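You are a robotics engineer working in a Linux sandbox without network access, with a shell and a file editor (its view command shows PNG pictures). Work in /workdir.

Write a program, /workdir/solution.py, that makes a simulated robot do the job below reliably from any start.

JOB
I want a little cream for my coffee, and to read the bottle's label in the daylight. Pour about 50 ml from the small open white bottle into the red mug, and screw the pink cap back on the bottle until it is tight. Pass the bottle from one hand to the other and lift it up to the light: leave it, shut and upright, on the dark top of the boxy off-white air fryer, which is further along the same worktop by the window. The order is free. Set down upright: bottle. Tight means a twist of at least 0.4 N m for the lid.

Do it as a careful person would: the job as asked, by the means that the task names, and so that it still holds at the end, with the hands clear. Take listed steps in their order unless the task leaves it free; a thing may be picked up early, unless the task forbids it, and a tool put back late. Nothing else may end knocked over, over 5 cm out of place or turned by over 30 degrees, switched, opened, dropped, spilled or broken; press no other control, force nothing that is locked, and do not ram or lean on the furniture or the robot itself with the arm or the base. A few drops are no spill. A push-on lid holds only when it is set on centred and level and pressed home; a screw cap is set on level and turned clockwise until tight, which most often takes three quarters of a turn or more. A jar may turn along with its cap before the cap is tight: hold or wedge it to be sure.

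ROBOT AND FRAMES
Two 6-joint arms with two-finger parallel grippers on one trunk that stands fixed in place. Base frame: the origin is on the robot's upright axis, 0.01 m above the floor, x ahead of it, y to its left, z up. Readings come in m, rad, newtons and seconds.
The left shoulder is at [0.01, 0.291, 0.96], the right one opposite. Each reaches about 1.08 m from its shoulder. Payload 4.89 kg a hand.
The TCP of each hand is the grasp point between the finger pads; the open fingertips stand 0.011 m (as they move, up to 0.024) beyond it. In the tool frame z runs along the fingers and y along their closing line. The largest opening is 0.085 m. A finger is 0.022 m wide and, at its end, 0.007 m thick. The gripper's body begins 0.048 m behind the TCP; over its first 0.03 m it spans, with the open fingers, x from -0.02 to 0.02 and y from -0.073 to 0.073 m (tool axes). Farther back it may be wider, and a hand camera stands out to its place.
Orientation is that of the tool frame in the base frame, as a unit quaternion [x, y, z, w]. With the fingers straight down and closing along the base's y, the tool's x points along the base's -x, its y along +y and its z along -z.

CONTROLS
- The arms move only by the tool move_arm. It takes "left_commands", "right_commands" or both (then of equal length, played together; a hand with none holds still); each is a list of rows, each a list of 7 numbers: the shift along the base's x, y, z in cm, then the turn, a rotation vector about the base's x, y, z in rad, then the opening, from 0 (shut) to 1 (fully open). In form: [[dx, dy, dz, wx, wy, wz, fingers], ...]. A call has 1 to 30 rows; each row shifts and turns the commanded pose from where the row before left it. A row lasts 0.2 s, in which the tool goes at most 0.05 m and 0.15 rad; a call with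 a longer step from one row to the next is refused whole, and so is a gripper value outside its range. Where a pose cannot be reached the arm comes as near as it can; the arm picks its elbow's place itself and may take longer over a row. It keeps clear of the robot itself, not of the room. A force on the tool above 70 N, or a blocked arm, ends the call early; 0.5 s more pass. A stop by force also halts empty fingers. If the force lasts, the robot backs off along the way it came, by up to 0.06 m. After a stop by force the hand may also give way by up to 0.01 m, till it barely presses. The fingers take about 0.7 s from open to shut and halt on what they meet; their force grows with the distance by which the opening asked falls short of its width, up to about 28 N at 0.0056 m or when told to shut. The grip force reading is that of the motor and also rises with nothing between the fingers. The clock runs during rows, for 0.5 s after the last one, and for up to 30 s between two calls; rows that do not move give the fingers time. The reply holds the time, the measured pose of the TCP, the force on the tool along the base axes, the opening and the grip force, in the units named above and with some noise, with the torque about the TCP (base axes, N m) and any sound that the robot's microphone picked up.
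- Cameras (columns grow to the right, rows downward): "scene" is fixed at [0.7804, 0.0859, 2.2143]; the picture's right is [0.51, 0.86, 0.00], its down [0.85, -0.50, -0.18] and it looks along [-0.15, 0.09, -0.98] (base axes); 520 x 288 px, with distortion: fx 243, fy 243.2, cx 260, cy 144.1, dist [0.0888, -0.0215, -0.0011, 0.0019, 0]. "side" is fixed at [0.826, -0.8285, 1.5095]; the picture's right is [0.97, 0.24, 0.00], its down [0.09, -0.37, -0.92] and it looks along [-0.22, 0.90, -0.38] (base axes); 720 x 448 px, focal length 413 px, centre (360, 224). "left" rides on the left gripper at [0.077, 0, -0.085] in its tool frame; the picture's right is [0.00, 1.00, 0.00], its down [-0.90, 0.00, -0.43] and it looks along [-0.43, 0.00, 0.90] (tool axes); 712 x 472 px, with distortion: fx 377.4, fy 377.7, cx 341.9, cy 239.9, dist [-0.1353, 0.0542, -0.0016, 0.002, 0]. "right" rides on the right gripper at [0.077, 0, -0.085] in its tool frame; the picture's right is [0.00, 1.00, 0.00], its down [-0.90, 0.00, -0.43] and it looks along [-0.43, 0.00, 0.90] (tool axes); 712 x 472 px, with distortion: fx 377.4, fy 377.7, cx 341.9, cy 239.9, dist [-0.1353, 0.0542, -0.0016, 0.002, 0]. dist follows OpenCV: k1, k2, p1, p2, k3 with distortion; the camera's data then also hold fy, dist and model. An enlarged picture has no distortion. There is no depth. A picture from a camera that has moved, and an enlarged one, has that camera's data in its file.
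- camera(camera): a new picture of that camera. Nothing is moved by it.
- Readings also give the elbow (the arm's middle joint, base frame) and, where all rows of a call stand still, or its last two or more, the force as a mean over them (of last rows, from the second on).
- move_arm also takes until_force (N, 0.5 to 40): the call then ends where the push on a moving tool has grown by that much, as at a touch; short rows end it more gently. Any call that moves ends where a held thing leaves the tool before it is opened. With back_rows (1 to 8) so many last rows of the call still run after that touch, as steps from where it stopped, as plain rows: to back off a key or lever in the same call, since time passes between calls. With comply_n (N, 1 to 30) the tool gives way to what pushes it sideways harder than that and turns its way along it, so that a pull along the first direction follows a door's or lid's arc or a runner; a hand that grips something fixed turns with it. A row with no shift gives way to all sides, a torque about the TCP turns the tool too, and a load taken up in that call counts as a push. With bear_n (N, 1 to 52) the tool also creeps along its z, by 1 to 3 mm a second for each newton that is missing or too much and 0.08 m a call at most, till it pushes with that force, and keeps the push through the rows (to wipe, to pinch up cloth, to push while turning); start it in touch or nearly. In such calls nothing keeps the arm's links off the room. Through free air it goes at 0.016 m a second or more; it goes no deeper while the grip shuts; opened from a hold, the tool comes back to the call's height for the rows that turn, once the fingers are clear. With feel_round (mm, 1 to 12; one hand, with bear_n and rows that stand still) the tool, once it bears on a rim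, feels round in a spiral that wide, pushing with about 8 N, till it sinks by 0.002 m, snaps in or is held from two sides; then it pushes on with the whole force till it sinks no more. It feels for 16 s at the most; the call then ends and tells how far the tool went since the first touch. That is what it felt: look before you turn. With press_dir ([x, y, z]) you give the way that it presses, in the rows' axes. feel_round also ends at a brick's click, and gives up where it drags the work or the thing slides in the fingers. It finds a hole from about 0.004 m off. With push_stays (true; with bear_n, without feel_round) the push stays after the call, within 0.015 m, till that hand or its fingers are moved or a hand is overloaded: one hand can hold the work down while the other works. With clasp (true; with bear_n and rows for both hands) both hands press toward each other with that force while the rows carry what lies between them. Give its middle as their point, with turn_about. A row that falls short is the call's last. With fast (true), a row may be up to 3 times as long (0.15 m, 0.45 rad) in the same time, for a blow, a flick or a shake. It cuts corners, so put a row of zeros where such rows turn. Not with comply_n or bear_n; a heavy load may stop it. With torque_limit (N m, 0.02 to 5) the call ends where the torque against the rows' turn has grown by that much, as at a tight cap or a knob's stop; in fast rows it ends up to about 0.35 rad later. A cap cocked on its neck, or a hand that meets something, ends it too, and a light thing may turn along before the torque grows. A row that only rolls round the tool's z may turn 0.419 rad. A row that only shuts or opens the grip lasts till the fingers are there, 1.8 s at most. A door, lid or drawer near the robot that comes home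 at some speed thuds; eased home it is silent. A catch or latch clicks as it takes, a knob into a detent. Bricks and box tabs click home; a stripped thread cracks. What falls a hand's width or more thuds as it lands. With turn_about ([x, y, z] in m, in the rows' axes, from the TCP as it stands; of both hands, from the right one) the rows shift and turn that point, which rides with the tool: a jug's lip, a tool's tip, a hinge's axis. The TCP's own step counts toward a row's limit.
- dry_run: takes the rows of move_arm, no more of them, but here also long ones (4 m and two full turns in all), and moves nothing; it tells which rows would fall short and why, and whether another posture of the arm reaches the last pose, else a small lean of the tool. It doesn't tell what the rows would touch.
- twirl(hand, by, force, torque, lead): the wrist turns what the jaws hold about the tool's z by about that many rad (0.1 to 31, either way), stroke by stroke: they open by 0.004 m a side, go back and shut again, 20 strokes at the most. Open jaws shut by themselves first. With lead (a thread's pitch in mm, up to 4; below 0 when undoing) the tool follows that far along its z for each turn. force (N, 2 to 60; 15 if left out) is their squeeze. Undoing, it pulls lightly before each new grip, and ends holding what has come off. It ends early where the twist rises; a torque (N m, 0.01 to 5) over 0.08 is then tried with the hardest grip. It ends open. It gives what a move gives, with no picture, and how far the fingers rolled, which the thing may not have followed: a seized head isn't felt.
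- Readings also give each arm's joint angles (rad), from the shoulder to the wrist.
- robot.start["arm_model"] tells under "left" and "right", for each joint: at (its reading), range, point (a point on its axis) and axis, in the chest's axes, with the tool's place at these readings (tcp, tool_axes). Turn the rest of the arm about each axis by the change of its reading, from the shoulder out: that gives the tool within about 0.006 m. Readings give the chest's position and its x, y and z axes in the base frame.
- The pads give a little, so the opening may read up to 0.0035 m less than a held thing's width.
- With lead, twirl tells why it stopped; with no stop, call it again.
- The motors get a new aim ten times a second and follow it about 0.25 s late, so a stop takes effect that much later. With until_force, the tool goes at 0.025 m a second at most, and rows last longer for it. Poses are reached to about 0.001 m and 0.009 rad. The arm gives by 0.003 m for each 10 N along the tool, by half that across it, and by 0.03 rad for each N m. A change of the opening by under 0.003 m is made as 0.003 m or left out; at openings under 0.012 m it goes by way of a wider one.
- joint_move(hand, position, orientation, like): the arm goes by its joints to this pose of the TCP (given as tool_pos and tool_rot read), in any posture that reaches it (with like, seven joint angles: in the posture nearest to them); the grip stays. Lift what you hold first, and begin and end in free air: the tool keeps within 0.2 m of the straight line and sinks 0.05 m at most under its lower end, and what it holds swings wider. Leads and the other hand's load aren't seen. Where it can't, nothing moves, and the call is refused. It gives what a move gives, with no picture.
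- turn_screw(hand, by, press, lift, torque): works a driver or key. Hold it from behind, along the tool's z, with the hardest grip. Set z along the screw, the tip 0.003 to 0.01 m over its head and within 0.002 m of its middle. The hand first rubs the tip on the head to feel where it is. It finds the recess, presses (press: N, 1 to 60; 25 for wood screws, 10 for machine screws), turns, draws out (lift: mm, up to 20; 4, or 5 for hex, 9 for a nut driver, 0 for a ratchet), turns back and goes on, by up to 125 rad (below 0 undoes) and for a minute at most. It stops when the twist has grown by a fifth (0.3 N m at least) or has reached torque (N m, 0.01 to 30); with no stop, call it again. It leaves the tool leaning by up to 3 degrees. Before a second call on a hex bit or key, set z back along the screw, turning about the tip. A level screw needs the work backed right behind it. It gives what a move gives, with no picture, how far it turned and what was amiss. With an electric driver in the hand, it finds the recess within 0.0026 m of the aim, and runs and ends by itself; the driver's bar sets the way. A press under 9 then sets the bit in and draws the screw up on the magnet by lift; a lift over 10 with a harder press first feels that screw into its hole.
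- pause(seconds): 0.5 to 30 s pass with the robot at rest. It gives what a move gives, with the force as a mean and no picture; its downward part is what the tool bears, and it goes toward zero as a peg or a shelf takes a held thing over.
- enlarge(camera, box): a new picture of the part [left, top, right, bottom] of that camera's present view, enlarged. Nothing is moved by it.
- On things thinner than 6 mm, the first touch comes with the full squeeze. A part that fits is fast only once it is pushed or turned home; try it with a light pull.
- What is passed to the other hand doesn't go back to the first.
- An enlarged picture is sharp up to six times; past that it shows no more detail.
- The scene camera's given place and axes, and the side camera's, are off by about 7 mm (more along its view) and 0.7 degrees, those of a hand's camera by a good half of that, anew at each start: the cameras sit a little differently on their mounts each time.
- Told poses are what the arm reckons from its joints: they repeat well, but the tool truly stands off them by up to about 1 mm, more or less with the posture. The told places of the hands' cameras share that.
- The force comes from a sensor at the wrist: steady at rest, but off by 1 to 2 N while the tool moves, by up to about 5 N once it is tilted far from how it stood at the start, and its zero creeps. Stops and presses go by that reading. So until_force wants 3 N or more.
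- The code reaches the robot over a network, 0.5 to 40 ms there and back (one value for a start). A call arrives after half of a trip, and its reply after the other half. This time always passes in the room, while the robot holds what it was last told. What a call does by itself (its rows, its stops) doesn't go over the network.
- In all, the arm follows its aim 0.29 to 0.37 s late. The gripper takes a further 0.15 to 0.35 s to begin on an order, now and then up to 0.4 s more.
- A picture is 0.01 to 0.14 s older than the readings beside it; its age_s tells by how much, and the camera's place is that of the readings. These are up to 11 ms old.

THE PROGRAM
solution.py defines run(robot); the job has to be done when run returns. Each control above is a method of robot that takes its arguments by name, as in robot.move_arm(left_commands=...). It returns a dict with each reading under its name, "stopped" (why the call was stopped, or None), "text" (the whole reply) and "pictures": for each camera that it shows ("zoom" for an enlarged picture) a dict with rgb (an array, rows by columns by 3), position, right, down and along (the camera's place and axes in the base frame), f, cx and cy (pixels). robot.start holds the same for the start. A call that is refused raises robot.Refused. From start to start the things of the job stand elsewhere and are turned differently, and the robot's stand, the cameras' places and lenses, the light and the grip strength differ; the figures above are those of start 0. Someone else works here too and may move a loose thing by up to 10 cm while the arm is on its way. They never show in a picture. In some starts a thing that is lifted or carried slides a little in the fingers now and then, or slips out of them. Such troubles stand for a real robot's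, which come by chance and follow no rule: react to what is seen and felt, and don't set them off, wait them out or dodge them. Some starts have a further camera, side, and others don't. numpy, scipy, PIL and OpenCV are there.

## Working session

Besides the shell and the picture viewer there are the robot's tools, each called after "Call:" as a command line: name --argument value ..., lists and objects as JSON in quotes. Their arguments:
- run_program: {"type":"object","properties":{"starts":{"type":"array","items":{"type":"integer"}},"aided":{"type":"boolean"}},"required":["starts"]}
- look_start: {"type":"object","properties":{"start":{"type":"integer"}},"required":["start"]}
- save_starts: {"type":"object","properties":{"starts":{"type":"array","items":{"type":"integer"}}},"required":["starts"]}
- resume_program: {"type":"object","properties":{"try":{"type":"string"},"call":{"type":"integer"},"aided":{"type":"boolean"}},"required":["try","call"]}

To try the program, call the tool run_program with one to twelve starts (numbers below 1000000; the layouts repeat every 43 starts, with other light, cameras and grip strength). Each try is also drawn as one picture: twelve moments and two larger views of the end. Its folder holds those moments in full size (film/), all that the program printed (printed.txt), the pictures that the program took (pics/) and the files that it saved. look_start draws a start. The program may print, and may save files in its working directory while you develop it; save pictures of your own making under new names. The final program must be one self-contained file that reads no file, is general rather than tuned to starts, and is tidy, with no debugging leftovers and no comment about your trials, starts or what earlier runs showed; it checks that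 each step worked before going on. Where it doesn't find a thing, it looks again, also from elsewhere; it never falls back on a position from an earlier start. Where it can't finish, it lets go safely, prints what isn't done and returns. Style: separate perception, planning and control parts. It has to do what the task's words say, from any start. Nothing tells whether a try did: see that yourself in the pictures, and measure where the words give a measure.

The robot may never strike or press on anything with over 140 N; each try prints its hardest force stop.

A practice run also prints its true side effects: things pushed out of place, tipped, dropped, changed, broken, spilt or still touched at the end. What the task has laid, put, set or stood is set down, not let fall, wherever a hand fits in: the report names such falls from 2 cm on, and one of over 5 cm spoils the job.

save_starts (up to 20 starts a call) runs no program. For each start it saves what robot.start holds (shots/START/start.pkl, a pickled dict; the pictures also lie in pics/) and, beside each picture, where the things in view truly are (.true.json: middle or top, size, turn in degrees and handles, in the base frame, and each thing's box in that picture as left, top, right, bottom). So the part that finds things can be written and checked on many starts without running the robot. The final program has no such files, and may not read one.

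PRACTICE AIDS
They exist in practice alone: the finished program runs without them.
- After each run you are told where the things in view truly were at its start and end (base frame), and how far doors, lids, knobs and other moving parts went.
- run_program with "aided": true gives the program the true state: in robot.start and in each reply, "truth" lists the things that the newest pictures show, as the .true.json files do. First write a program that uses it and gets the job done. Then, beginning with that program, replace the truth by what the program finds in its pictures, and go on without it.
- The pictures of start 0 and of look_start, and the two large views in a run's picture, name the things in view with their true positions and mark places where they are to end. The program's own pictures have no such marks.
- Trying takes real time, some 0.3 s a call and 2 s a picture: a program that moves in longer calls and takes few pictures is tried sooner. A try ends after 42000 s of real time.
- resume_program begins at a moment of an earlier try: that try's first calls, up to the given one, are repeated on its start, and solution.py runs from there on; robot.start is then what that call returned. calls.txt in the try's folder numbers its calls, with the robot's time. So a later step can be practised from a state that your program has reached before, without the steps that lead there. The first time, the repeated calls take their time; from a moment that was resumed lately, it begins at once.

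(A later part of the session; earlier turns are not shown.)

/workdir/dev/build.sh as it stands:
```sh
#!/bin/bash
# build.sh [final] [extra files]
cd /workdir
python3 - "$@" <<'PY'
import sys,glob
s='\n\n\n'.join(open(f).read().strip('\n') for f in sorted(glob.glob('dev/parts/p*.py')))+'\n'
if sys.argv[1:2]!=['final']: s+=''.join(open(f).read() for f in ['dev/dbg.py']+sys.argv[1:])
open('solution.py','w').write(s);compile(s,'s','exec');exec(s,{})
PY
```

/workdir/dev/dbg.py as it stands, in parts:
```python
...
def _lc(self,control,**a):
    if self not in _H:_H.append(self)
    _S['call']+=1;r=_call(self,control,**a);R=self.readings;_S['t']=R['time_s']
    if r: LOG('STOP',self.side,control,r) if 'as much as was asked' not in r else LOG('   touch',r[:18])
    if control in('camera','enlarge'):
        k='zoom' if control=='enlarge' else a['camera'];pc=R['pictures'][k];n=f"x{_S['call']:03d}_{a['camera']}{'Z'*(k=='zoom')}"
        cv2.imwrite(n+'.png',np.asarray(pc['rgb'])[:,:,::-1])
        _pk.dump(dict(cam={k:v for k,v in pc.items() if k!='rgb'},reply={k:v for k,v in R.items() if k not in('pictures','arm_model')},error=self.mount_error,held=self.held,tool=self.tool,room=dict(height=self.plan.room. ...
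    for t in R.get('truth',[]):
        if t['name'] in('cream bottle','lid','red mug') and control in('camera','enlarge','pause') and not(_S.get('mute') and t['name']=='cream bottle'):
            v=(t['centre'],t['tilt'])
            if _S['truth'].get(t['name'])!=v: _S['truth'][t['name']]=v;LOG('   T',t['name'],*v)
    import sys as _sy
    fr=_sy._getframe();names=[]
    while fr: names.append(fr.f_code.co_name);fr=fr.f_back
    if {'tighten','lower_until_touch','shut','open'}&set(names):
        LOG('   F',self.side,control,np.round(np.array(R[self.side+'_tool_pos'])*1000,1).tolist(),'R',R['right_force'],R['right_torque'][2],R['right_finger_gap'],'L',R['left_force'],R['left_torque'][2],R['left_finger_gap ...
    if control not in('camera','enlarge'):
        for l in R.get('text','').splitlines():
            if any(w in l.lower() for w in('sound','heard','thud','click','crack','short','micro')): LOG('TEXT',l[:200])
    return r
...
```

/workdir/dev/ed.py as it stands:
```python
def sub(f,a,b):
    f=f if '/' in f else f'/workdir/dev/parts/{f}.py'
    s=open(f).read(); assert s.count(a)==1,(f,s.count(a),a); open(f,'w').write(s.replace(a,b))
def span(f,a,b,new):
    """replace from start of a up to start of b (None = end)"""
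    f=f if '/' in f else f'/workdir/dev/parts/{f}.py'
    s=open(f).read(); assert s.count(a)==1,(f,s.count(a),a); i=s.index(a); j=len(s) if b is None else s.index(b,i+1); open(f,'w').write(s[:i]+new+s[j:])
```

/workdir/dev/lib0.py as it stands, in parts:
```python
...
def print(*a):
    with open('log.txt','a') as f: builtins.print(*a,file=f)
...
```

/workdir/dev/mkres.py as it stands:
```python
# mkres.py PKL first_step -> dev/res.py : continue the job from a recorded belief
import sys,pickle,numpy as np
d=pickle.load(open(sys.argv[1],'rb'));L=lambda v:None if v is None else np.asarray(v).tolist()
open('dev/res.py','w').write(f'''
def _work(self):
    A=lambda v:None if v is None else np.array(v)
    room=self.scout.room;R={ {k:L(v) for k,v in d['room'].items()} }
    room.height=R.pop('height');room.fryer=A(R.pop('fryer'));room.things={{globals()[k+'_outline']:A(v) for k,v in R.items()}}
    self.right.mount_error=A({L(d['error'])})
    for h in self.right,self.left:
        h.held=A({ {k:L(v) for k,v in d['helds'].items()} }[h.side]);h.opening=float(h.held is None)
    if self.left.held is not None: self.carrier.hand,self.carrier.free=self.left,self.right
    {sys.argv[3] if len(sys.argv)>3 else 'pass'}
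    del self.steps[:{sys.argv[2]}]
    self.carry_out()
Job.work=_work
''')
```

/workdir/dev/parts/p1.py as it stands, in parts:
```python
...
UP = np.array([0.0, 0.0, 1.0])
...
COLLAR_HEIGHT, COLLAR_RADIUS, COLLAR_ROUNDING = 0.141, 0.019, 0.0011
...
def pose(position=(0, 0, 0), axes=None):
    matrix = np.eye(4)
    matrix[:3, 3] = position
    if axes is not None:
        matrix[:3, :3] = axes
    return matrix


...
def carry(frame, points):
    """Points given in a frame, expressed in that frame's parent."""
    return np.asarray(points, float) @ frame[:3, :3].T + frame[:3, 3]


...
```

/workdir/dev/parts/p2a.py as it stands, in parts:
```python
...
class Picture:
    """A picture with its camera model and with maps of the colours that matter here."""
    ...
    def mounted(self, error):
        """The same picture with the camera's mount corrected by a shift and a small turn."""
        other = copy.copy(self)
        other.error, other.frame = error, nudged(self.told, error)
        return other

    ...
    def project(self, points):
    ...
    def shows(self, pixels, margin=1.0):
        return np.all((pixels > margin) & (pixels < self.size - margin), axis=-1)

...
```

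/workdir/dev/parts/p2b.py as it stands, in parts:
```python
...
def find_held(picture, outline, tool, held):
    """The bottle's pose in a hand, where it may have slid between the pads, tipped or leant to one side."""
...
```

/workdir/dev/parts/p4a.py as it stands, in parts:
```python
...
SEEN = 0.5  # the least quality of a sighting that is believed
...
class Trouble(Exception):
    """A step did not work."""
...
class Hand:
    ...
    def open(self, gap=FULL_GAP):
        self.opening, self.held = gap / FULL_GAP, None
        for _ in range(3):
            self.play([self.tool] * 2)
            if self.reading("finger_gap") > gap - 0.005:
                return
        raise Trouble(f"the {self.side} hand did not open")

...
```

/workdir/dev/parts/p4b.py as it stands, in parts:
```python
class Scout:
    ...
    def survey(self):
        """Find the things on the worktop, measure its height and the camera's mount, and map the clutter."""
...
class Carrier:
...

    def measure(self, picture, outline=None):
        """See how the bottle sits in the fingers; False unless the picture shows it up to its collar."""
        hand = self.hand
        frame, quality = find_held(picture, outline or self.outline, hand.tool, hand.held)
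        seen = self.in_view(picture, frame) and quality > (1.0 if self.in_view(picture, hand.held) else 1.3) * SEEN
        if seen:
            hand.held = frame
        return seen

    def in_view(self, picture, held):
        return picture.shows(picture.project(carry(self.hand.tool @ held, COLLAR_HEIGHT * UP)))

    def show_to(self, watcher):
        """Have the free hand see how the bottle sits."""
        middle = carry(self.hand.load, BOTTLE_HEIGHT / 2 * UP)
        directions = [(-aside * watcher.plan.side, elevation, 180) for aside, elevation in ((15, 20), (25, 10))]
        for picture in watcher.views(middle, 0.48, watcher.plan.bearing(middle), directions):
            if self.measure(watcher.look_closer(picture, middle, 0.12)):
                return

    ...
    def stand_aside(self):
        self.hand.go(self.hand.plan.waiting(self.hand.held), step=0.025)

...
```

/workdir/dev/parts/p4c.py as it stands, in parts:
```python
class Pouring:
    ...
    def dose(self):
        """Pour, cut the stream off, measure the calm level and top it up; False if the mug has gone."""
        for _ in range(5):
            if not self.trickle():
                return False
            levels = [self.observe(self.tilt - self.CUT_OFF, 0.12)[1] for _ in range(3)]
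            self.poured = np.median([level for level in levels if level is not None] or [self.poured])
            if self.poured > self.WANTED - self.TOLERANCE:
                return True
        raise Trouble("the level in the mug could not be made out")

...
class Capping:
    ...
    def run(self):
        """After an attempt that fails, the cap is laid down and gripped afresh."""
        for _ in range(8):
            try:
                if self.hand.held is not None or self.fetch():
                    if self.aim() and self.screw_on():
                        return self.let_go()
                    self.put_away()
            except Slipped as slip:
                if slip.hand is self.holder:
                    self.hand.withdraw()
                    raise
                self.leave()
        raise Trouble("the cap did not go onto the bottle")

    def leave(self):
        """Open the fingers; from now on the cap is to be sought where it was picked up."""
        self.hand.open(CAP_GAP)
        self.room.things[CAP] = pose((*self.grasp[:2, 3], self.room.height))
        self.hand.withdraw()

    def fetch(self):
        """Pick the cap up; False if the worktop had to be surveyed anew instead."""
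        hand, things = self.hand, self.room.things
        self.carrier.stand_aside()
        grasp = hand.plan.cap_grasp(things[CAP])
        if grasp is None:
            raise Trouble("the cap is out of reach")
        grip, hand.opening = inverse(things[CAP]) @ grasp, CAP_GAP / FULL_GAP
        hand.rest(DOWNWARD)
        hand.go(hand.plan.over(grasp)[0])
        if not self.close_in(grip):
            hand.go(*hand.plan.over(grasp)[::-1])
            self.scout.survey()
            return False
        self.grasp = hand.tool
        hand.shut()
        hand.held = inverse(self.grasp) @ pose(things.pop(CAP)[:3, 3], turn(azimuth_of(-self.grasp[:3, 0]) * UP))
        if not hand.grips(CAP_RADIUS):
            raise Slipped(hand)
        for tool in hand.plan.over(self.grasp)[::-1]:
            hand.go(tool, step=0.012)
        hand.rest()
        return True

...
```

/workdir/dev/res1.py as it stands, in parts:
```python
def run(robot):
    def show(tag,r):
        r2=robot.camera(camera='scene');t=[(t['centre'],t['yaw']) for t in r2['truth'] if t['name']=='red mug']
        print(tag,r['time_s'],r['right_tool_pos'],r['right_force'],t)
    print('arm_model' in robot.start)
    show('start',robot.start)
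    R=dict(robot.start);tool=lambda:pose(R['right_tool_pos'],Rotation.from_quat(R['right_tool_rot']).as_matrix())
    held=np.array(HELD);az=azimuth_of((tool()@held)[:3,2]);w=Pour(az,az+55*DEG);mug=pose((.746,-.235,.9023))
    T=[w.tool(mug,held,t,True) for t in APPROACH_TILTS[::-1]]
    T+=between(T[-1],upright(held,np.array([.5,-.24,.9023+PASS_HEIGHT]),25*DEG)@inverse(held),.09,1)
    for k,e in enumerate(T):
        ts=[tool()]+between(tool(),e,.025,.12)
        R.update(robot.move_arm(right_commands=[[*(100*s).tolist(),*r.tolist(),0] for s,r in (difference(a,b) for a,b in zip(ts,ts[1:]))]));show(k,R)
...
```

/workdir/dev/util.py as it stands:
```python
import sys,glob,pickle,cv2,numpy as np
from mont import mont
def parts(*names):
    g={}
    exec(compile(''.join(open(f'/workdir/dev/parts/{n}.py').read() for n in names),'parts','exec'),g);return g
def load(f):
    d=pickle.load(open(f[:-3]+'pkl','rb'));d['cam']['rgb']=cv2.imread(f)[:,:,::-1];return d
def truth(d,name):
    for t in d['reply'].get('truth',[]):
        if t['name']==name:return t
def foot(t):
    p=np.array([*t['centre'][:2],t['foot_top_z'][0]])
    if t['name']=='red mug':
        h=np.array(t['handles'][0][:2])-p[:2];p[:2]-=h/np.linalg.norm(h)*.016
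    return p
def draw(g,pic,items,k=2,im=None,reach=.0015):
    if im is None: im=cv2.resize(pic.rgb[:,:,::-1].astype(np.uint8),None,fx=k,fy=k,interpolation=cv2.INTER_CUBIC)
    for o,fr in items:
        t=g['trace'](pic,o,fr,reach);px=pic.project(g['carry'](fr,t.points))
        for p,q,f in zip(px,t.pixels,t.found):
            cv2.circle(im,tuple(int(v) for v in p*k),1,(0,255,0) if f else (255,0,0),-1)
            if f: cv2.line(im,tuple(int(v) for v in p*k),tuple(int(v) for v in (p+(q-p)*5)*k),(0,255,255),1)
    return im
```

Call:
resume_program --try "021_start504" --call 139 --aided true

```text
start 504: the program crashed; ended at 233 s after 25 calls; force stops 0; side effects: cream bottle is still touched; picture: runs/025_start504/film.png
truly, at the start (base frame, m): cream bottle middle [0.9, -0.041, 0.969], turned 71.0 degrees; red mug middle [0.927, -0.203, 0.936], turned 169.0 degrees; air fryer middle [0.891, 0.366, 1.04], turned -88.0 degrees
truly, at the end (base frame, m): cream bottle middle [0.499, 0.241, 1.148], turned 150.0 degrees; red mug middle [0.927, -0.203, 0.936], turned 169.0 degrees; air fryer middle [0.891, 0.366, 1.04], turned -88.0 degrees; lid middle [0.795, -0.049, 0.898], turned 0.0 degrees; sugar bowl middle [0.748, 0.079, 0.915], turned 2.0 degrees; air fryer timer dial middle [0.746, 0.301, 1.126], turned to 0.0 degrees (shut 0.0, open 270.0); sugar spoon middle [0.842, 0.094, 0.894], turned 2.0 degrees; air fryer temperature dial middle [0.741, 0.417, 1.126], turned to 0.0 degrees (shut 0.0, open 270.0); measuring jug middle [0.969, 0.102, 0.955], turned -158.0 degrees; air fryer basket middle [0.804, 0.362, 0.977], slid to 0.0 (shut 0.0, open 0.195); can crusher ram middle [1.111, -0.215, 1.099], slid to 0.0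 (shut 0.0, open 0.1); empty can middle [1.115, 0.04, 0.948], turned -58.0 degrees
truly, parts that move: air fryer timer dial turns from 0 (shut) to 270 (open) degrees: 0 at the start, 0 to 0 on the way, 0 at the end; air fryer basket slides from 0 (shut) to 195 (open) mm: 0 at the start, 0 to 0 on the way, 0 at the end; air fryer temperature dial turns from 0 (shut) to 270 (open) degrees: 0 at the start, 0 to 0 on the way, 0 at the end; can crusher ram slides from 0 (shut) to 100 (open) mm: 0 at the start, 0 to 0 on the way, 0 at the end; food box cupboard right door turns from 0 (shut) to 95 (open) degrees: 0 at the start, 0 to 0 on the way, 0 at the end
Traceback (most recent call last):
  File "solution.py", line 1764, in run
    job.work()
    ~~~~~~~~^^
  File "solution.py", line 1840, in _work
    self.carry_out()
    ~~~~~~~~~~~~~~^^
  File "solution.py", line 1787, in w
    try: r=fn(*a,**k)
           ~~^^^^^^^^
  File "solution.py", line 1729, in carry_out
    self.steps[0].do()
    ~~~~~~~~~~~~~~~~^^
  File "solution.py", line 1787, in w
    try: r=fn(*a,**k)
           ~~^^^^^^^^
  File "solution.py", line 1539, in run
    if self.hand.held is not None or self.fetch():
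                                     ~~~~~~~~~~^^
  File "solution.py", line 1787, in w
    try: r=fn(*a,**k)
           ~~^^^^^^^^
  File "solution.py", line 1566, in fetch
    if not self.close_in(grip):
           ~~~~~~~~~~~~~^^^^^^
  File "solution.py", line 1787, in w
    try: r=fn(*a,**k)
           ~~^^^^^^^^
  File "solution.py", line 1583, in close_in
    return (scout.confirm(hand, CAP)
            ~~~~~~~~~~~~~^^^^^^^^^^^
  File "solution.py", line 1787, in w
    try: r=fn(*a,**k)
           ~~^^^^^^^^
  File "solution.py", line 1207, in confirm
    self.room.correct(frames)
    ~~~~~~~~~~~~~~~~~^^^^^^^^
  File "solution.py", line 673, in correct
    if level_distance(frame[:3, 3], frames[thing][:3, 3]) < UNMOVED:
                                    ~~~~~~^^^^^^^
KeyError: <function mug_outline at 0x7fd2f75b02c0>
```

```bash
cd /workdir; grep "find_held\|cap_rise\|seat\|TEXT\|!!\|>> put_away\|>> fetch\|tighten\|grip_anew" runs/025_start504/log.txt | cut -c1-110 | head -30
```

```text
[3|194.0] find_held bottle -> q=0.90 [-39.7, 0.5, 12.6] z[0.965, -0.005, -0.264]
[12|203.8] find_held_cap -> q=0.79 [-0.5, -0.2, 3.3] z[0.004, 0.001, -1.0]
[12|203.8] >> put_away
[13|205.5] TEXT right hand out of reach, approached as far as the arm can: row 3 (row 3: joint 3 at its end (1
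[21|228.3] >> fetch
```

```bash
cd /workdir/dev; python3 - <<'E'
from ed import *
sub('p4c','''                self.leave()
        raise Trouble("the cap did not go''','''                self.leave()
            self.carrier.stand_aside()
            self.scout.survey()
        raise Trouble("the cap did not go''')
sub('p4c','''[::-1])
            self.scout.survey()
            return False''','''[::-1])
            return False''')
sub('p4c','False if the worktop had to be surveyed anew instead','False if the fingers could not be brought round it')
sub('p4c','the cap is laid down and gripped afresh','the cap is laid down, sought anew and gripped afresh')
E
cd ..; dev/build.sh dev/res.py
```

```text
(no output)
```

Call:
resume_program --try "021_start504" --call 139 --aided true

```text
start 504: the program ran to its end; ended at 349 s after 98 calls; force stops 0; side effects: none; picture: runs/026_start504/film.png
truly, at the start (base frame, m): cream bottle middle [0.9, -0.041, 0.969], turned 71.0 degrees; red mug middle [0.927, -0.203, 0.936], turned 169.0 degrees; air fryer middle [0.891, 0.366, 1.04], turned -88.0 degrees
truly, at the end (base frame, m): cream bottle middle [0.879, 0.362, 1.269], turned 161.0 degrees; red mug middle [0.927, -0.203, 0.936], turned 169.0 degrees; air fryer middle [0.891, 0.366, 1.04], turned -88.0 degrees; air fryer timer dial middle [0.746, 0.301, 1.126], turned to 0.0 degrees (shut 0.0, open 270.0); air fryer temperature dial middle [0.741, 0.417, 1.126], turned to 0.0 degrees (shut 0.0, open 270.0); air fryer basket middle [0.804, 0.362, 0.977], slid to 0.0 (shut 0.0, open 0.195); sugar bowl middle [0.748, 0.079, 0.915], turned 2.0 degrees
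truly, parts that move: air fryer timer dial turns from 0 (shut) to 270 (open) degrees: 0 at the start, 0 to 0 on the way, 0 at the end; air fryer basket slides from 0 (shut) to 195 (open) mm: 0 at the start, 0 to 0 on the way, 0 at the end; air fryer temperature dial turns from 0 (shut) to 270 (open) degrees: 0 at the start, 0 to 0 on the way, 0 at the end; can crusher ram slides from 0 (shut) to 100 (open) mm: 0 at the start, 0 to 0 on the way, 0 at the end; food box cupboard right door turns from 0 (shut) to 95 (open) degrees: 0 at the start, 0 to 0 on the way, 0 at the end; can crusher lever turns from 0 (shut) to 125 (open) degrees: 0 at the start, 0 to 0 on the way, 0 at the end; sandwich press switch turns from -7 (shut) to 7 (open) degrees: -7 at the start, -7 to -7 on the way, -7 at the end; sandwich press plate turns from 0 (shut) to 100 (open) degrees: -0 at the start, -0 to -0 on the way, -0 at the end
Done: about 0 ml are in the mug, and the shut bottle stands on the air fryer.
```

```bash
cd /workdir; grep "find_held\|cap_rise\|seat\|TEXT\|!!\|>> put_away\|>> fetch\|tighten\|grip_anew" runs/026_start504/log.txt | cut -c1-110 | head -30
```

```text
[3|194.7] find_held bottle -> q=0.91 [-39.8, 0.7, 12.5] z[0.965, -0.004, -0.263]
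[12|203.7] find_held_cap -> q=0.92 [0.0, 0.1, 4.2] z[0.004, 0.001, -1.0]
[12|203.7] >> put_away
[13|205.1] TEXT right hand out of reach, approached as far as the arm can: row 3 (row 3: joint 3 at its end (1
[29|239.2] >> fetch
[44|272.9] find_held bottle -> q=0.69 [-41.3, 0.4, 13.1] z[0.965, -0.001, -0.263]
[53|282.1] find_held_cap -> q=0.83 [-0.3, -0.0, 23.2] z[-0.0, 0.002, -1.0]
[54|283.6] >> seat
[58|290.6] cap_rise -> 0.0025
[58|290.6] seat -> True
[58|290.6] >> tighten
[80|311.8] tighten -> 4.7400
[83|316.0] find_held shut_bottle -> q=0.82 [-40.9, 1.1, 9.4] z[0.966, 0.005, -0.259]
[83|316.0] find_held bottle -> q=0.53 [-41.7, 1.2, 9.7] z[0.966, 0.005, -0.257]
[83|316.0] find_held shut_bottle -> q=0.82 [-40.9, 1.1, 9.4] z[0.966, 0.005, -0.259]
[85|319.8] find_held shut_bottle -> q=0.44 [-38.7, 2.9, 8.3] z[0.968, 0.014, -0.25]
[87|326.3] find_held shut_bottle -> q=0.57 [-38.4, -1.2, 33.5] z[0.824, 0.045, -0.565]
[90|329.6] find_held shut_bottle -> q=0.74 [-47.4, 0.2, 11.2] z[0.957, 0.003, -0.289]
```

```bash
cd /workdir; grep "find_held " runs/021_start509/log.txt | tail -3 | cut -c1-110; cd dev; python3 - <<'E'
from ed import *
span('p4b','    def measure(self','    def show_to','''    def measure(self, picture, outline=None):
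        """See how the bottle sits in the fingers; False unless the picture shows it up to its collar."""
        hand = self.hand
        if not self.in_view(picture):
            return False
        frame, quality = find_held(picture, outline or self.outline, hand.tool, hand.held)
        if quality > SEEN:
            hand.held = frame
        return quality > SEEN

    def in_view(self, picture):
        return picture.shows(picture.project(carry(self.hand.load, COLLAR_HEIGHT * UP)), 20)

''')
sub('p4b','self.in_view(picture, hand.held)','self.in_view(picture)')
E
cd ..; python3 - <<'E'
import sys;sys.path.insert(0,'dev')
from util import *
globals().update(parts('p1','p2a','p2b'))
for kind in 'right','left','rightZ':
  rows=[]
  for run in glob.glob('runs/02[01]_start*'):
    for l in open(run+'/log.txt'):
        if 'find_held ' in l:
            for f in glob.glob(f"{run}/x{int(l[1:l.index('|')]):03d}_{kind}.png"):
                d=load(f);side='right' if d['helds'].get('left') is None else 'left';h=d['helds'][side];R=d['reply']
                if h is None: continue
                t=pose(R[side+'_tool_pos'],Rotation.from_quat(R[side+'_tool_rot']).as_matrix());p=Picture(d['cam']).mounted(d['error']);px=p.project(carry(t@h,COLLAR_HEIGHT*UP));rows.append(int(min(*px,*(p.size-px))))
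  print(kind,[r for r in sorted(rows) if r>-30][:14])
E
python3 dev/mkres.py runs/021_start509/x047_right.pkl 0 "self.carrier.home=A([.843,-.097,.9023])"; dev/build.sh dev/res.py
```

```text
[177|259.4] find_held shut_bottle -> q=0.49 [-73.1, 0.4, 5.9] z[0.98, -0.022, -0.197]
[179|266.7] find_held shut_bottle -> q=0.37 [-78.3, 1.9, 20.4] z[0.922, -0.031, -0.385]
[182|270.9] find_held shut_bottle -> q=0.84 [-79.4, 0.3, 12.8] z[0.949, -0.001, -0.316]
right [91, 91, 92, 95, 96, 98, 98, 102, 103, 103, 104, 104, 104, 104]
left [88, 97, 97, 114, 116, 117, 118, 119, 120, 203, 204, 206]
rightZ [114, 114, 116, 116, 116, 116, 116, 117, 117, 117, 117, 117, 117, 118]
```

Call:
resume_program --try "021_start509" --call 47 --aided true

```text
start 509: the program ran to its end; ended at 377 s after 199 calls; force stops 0; side effects: none; picture: runs/027_start509/film.png
truly, at the start (base frame, m): cream bottle middle [0.843, -0.097, 0.981], turned 46.0 degrees; red mug middle [0.747, -0.218, 0.948], turned 180.0 degrees; air fryer middle [0.855, 0.407, 1.052], turned -85.0 degrees
truly, at the end (base frame, m): cream bottle middle [0.854, 0.399, 1.281], turned -137.0 degrees; red mug middle [0.748, -0.22, 0.948], turned 174.0 degrees; air fryer middle [0.855, 0.407, 1.052], turned -85.0 degrees; air fryer timer dial middle [0.712, 0.337, 1.138], turned to 0.0 degrees (shut 0.0, open 270.0); air fryer temperature dial middle [0.703, 0.453, 1.138], turned to 0.0 degrees (shut 0.0, open 270.0); air fryer basket middle [0.768, 0.4, 0.989], slid to 0.0 (shut 0.0, open 0.195); sugar bowl middle [0.723, 0.115, 0.928], turned 5.0 degrees; lid middle [0.854, 0.399, 1.356], turned -47.0 degrees
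truly, parts that move: air fryer timer dial turns from 0 (shut) to 270 (open) degrees: 0 at the start, 0 to 0 on the way, 0 at the end; air fryer temperature dial turns from 0 (shut) to 270 (open) degrees: 0 at the start, 0 to 0 on the way, 0 at the end; can crusher ram slides from 0 (shut) to 100 (open) mm: 0 at the start, 0 to 0 on the way, 0 at the end; can crusher lever turns from 0 (shut) to 125 (open) degrees: 0 at the start, 0 to 0 on the way, 0 at the end; air fryer basket slides from 0 (shut) to 195 (open) mm: 0 at the start, 0 to 0 on the way, 0 at the end; food box cupboard right door turns from 0 (shut) to 95 (open) degrees: 0 at the start, 0 to 0 on the way, 0 at the end; breakfast cupboard left door turns from 0 (shut) to 95 (open) degrees: 0 at the start, 0 to 0 on the way, 0 at the end; sandwich press switch turns from -7 (shut) to 7 (open) degrees: -7 at the start, -7 to -7 on the way, -7 at the end
Done: about 52 ml are in the mug, and the shut bottle stands on the air fryer.
```

```bash
cd /workdir; python3 dev/summ.py 027 | cut -c1-400; grep "find_held\|cap_rise" runs/027_start509/log.txt | cut -c1-100 | head -24
```

```text
== 027_start509 L36 80.8:14 81.7:22 82.4:34 82.5:34 83.1:41 83.3:44 83.4:47 83.6:48 69.6:51 69.6:52 69.6:52 | mugq 0.56 grip 80.1 79.9
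   q fryer  bottle 0.82 cap 0.98 mug 0.89 neck 0.80 hcap 0.88 end 0.85 touch 26 4 19 5 25 4 twist 0.61@4.60
    [3] !! run the right hand's load slipped ; [3] >> put_back ; [11] >> start_over ; [28] sees_change -> False ; [156] >> grip_anew
[2|90.3] find_held bottle -> q=0.94 [-96.8, -9.7, 30.5] z[0.971, 0.113, -0.209]
[5|95.2] find_held bottle -> q=0.94 [-96.5, -9.4, 30.5] z[0.971, 0.111, -0.21]
[7|97.6] find_held bottle -> q=0.96 [-96.8, -9.4, 30.6] z[0.972, 0.109, -0.21]
[38|161.3] find_held bottle -> q=0.96 [-77.7, 0.4, 10.5] z[0.99, -0.001, -0.138]
[40|162.5] find_held bottle -> q=0.96 [-77.8, 0.5, 10.7] z[0.99, -0.003, -0.138]
[42|163.8] find_held bottle -> q=0.96 [-77.9, 0.3, 10.6] z[0.99, -0.002, -0.138]
[44|166.0] find_held bottle -> q=0.96 [-77.7, 0.4, 11.0] z[0.99, -0.001, -0.138]
[46|169.9] find_held bottle -> q=0.93 [-78.5, 0.2, 11.6] z[0.987, 0.0, -0.161]
[118|246.2] find_held bottle -> q=0.89 [-79.2, 0.5, 24.5] z[0.948, 0.001, -0.319]
[121|251.2] find_held bottle -> q=0.89 [-79.2, 0.1, 24.2] z[0.948, 0.0, -0.318]
[124|254.6] find_held bottle -> q=0.82 [-43.7, -1.4, 12.4] z[0.966, 0.007, -0.257]
[142|294.8] find_held bottle -> q=0.78 [-43.6, -2.7, 14.6] z[0.962, 0.013, -0.272]
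[151|304.1] find_held_cap -> q=0.88 [0.4, 0.1, 11.2] z[-0.003, -0.003, -1.0]
[156|312.8] cap_rise -> 0.0005
[159|315.4] find_held shut_bottle -> q=0.62 [-41.6, -1.1, 11.7] z[0.966, 0.001, -0.257]
[159|315.4] find_held bottle -> q=0.56 [-42.6, -1.0, 12.0] z[0.966, 0.003, -0.259]
[159|315.4] find_held shut_bottle -> q=0.62 [-41.6, -1.1, 11.7] z[0.966, 0.001, -0.257]
[184|343.5] find_held shut_bottle -> q=0.82 [-41.2, -0.8, 10.6] z[0.968, 0.0, -0.253]
[184|343.5] find_held bottle -> q=0.58 [-40.8, -0.8, 10.5] z[0.968, 0.0, -0.253]
[184|343.5] find_held shut_bottle -> q=0.82 [-41.2, -0.8, 10.6] z[0.968, 0.0, -0.253]
[191|356.7] find_held shut_bottle -> q=0.87 [-58.1, 0.2, 18.1] z[0.931, 0.007, -0.365]
```

```bash
cd /workdir; cp -r dev/parts dev/bak/parts_027; awk 'length>120{print FILENAME":"FNR}' dev/parts/*.py; dev/build.sh
```

```text
(no output)
```

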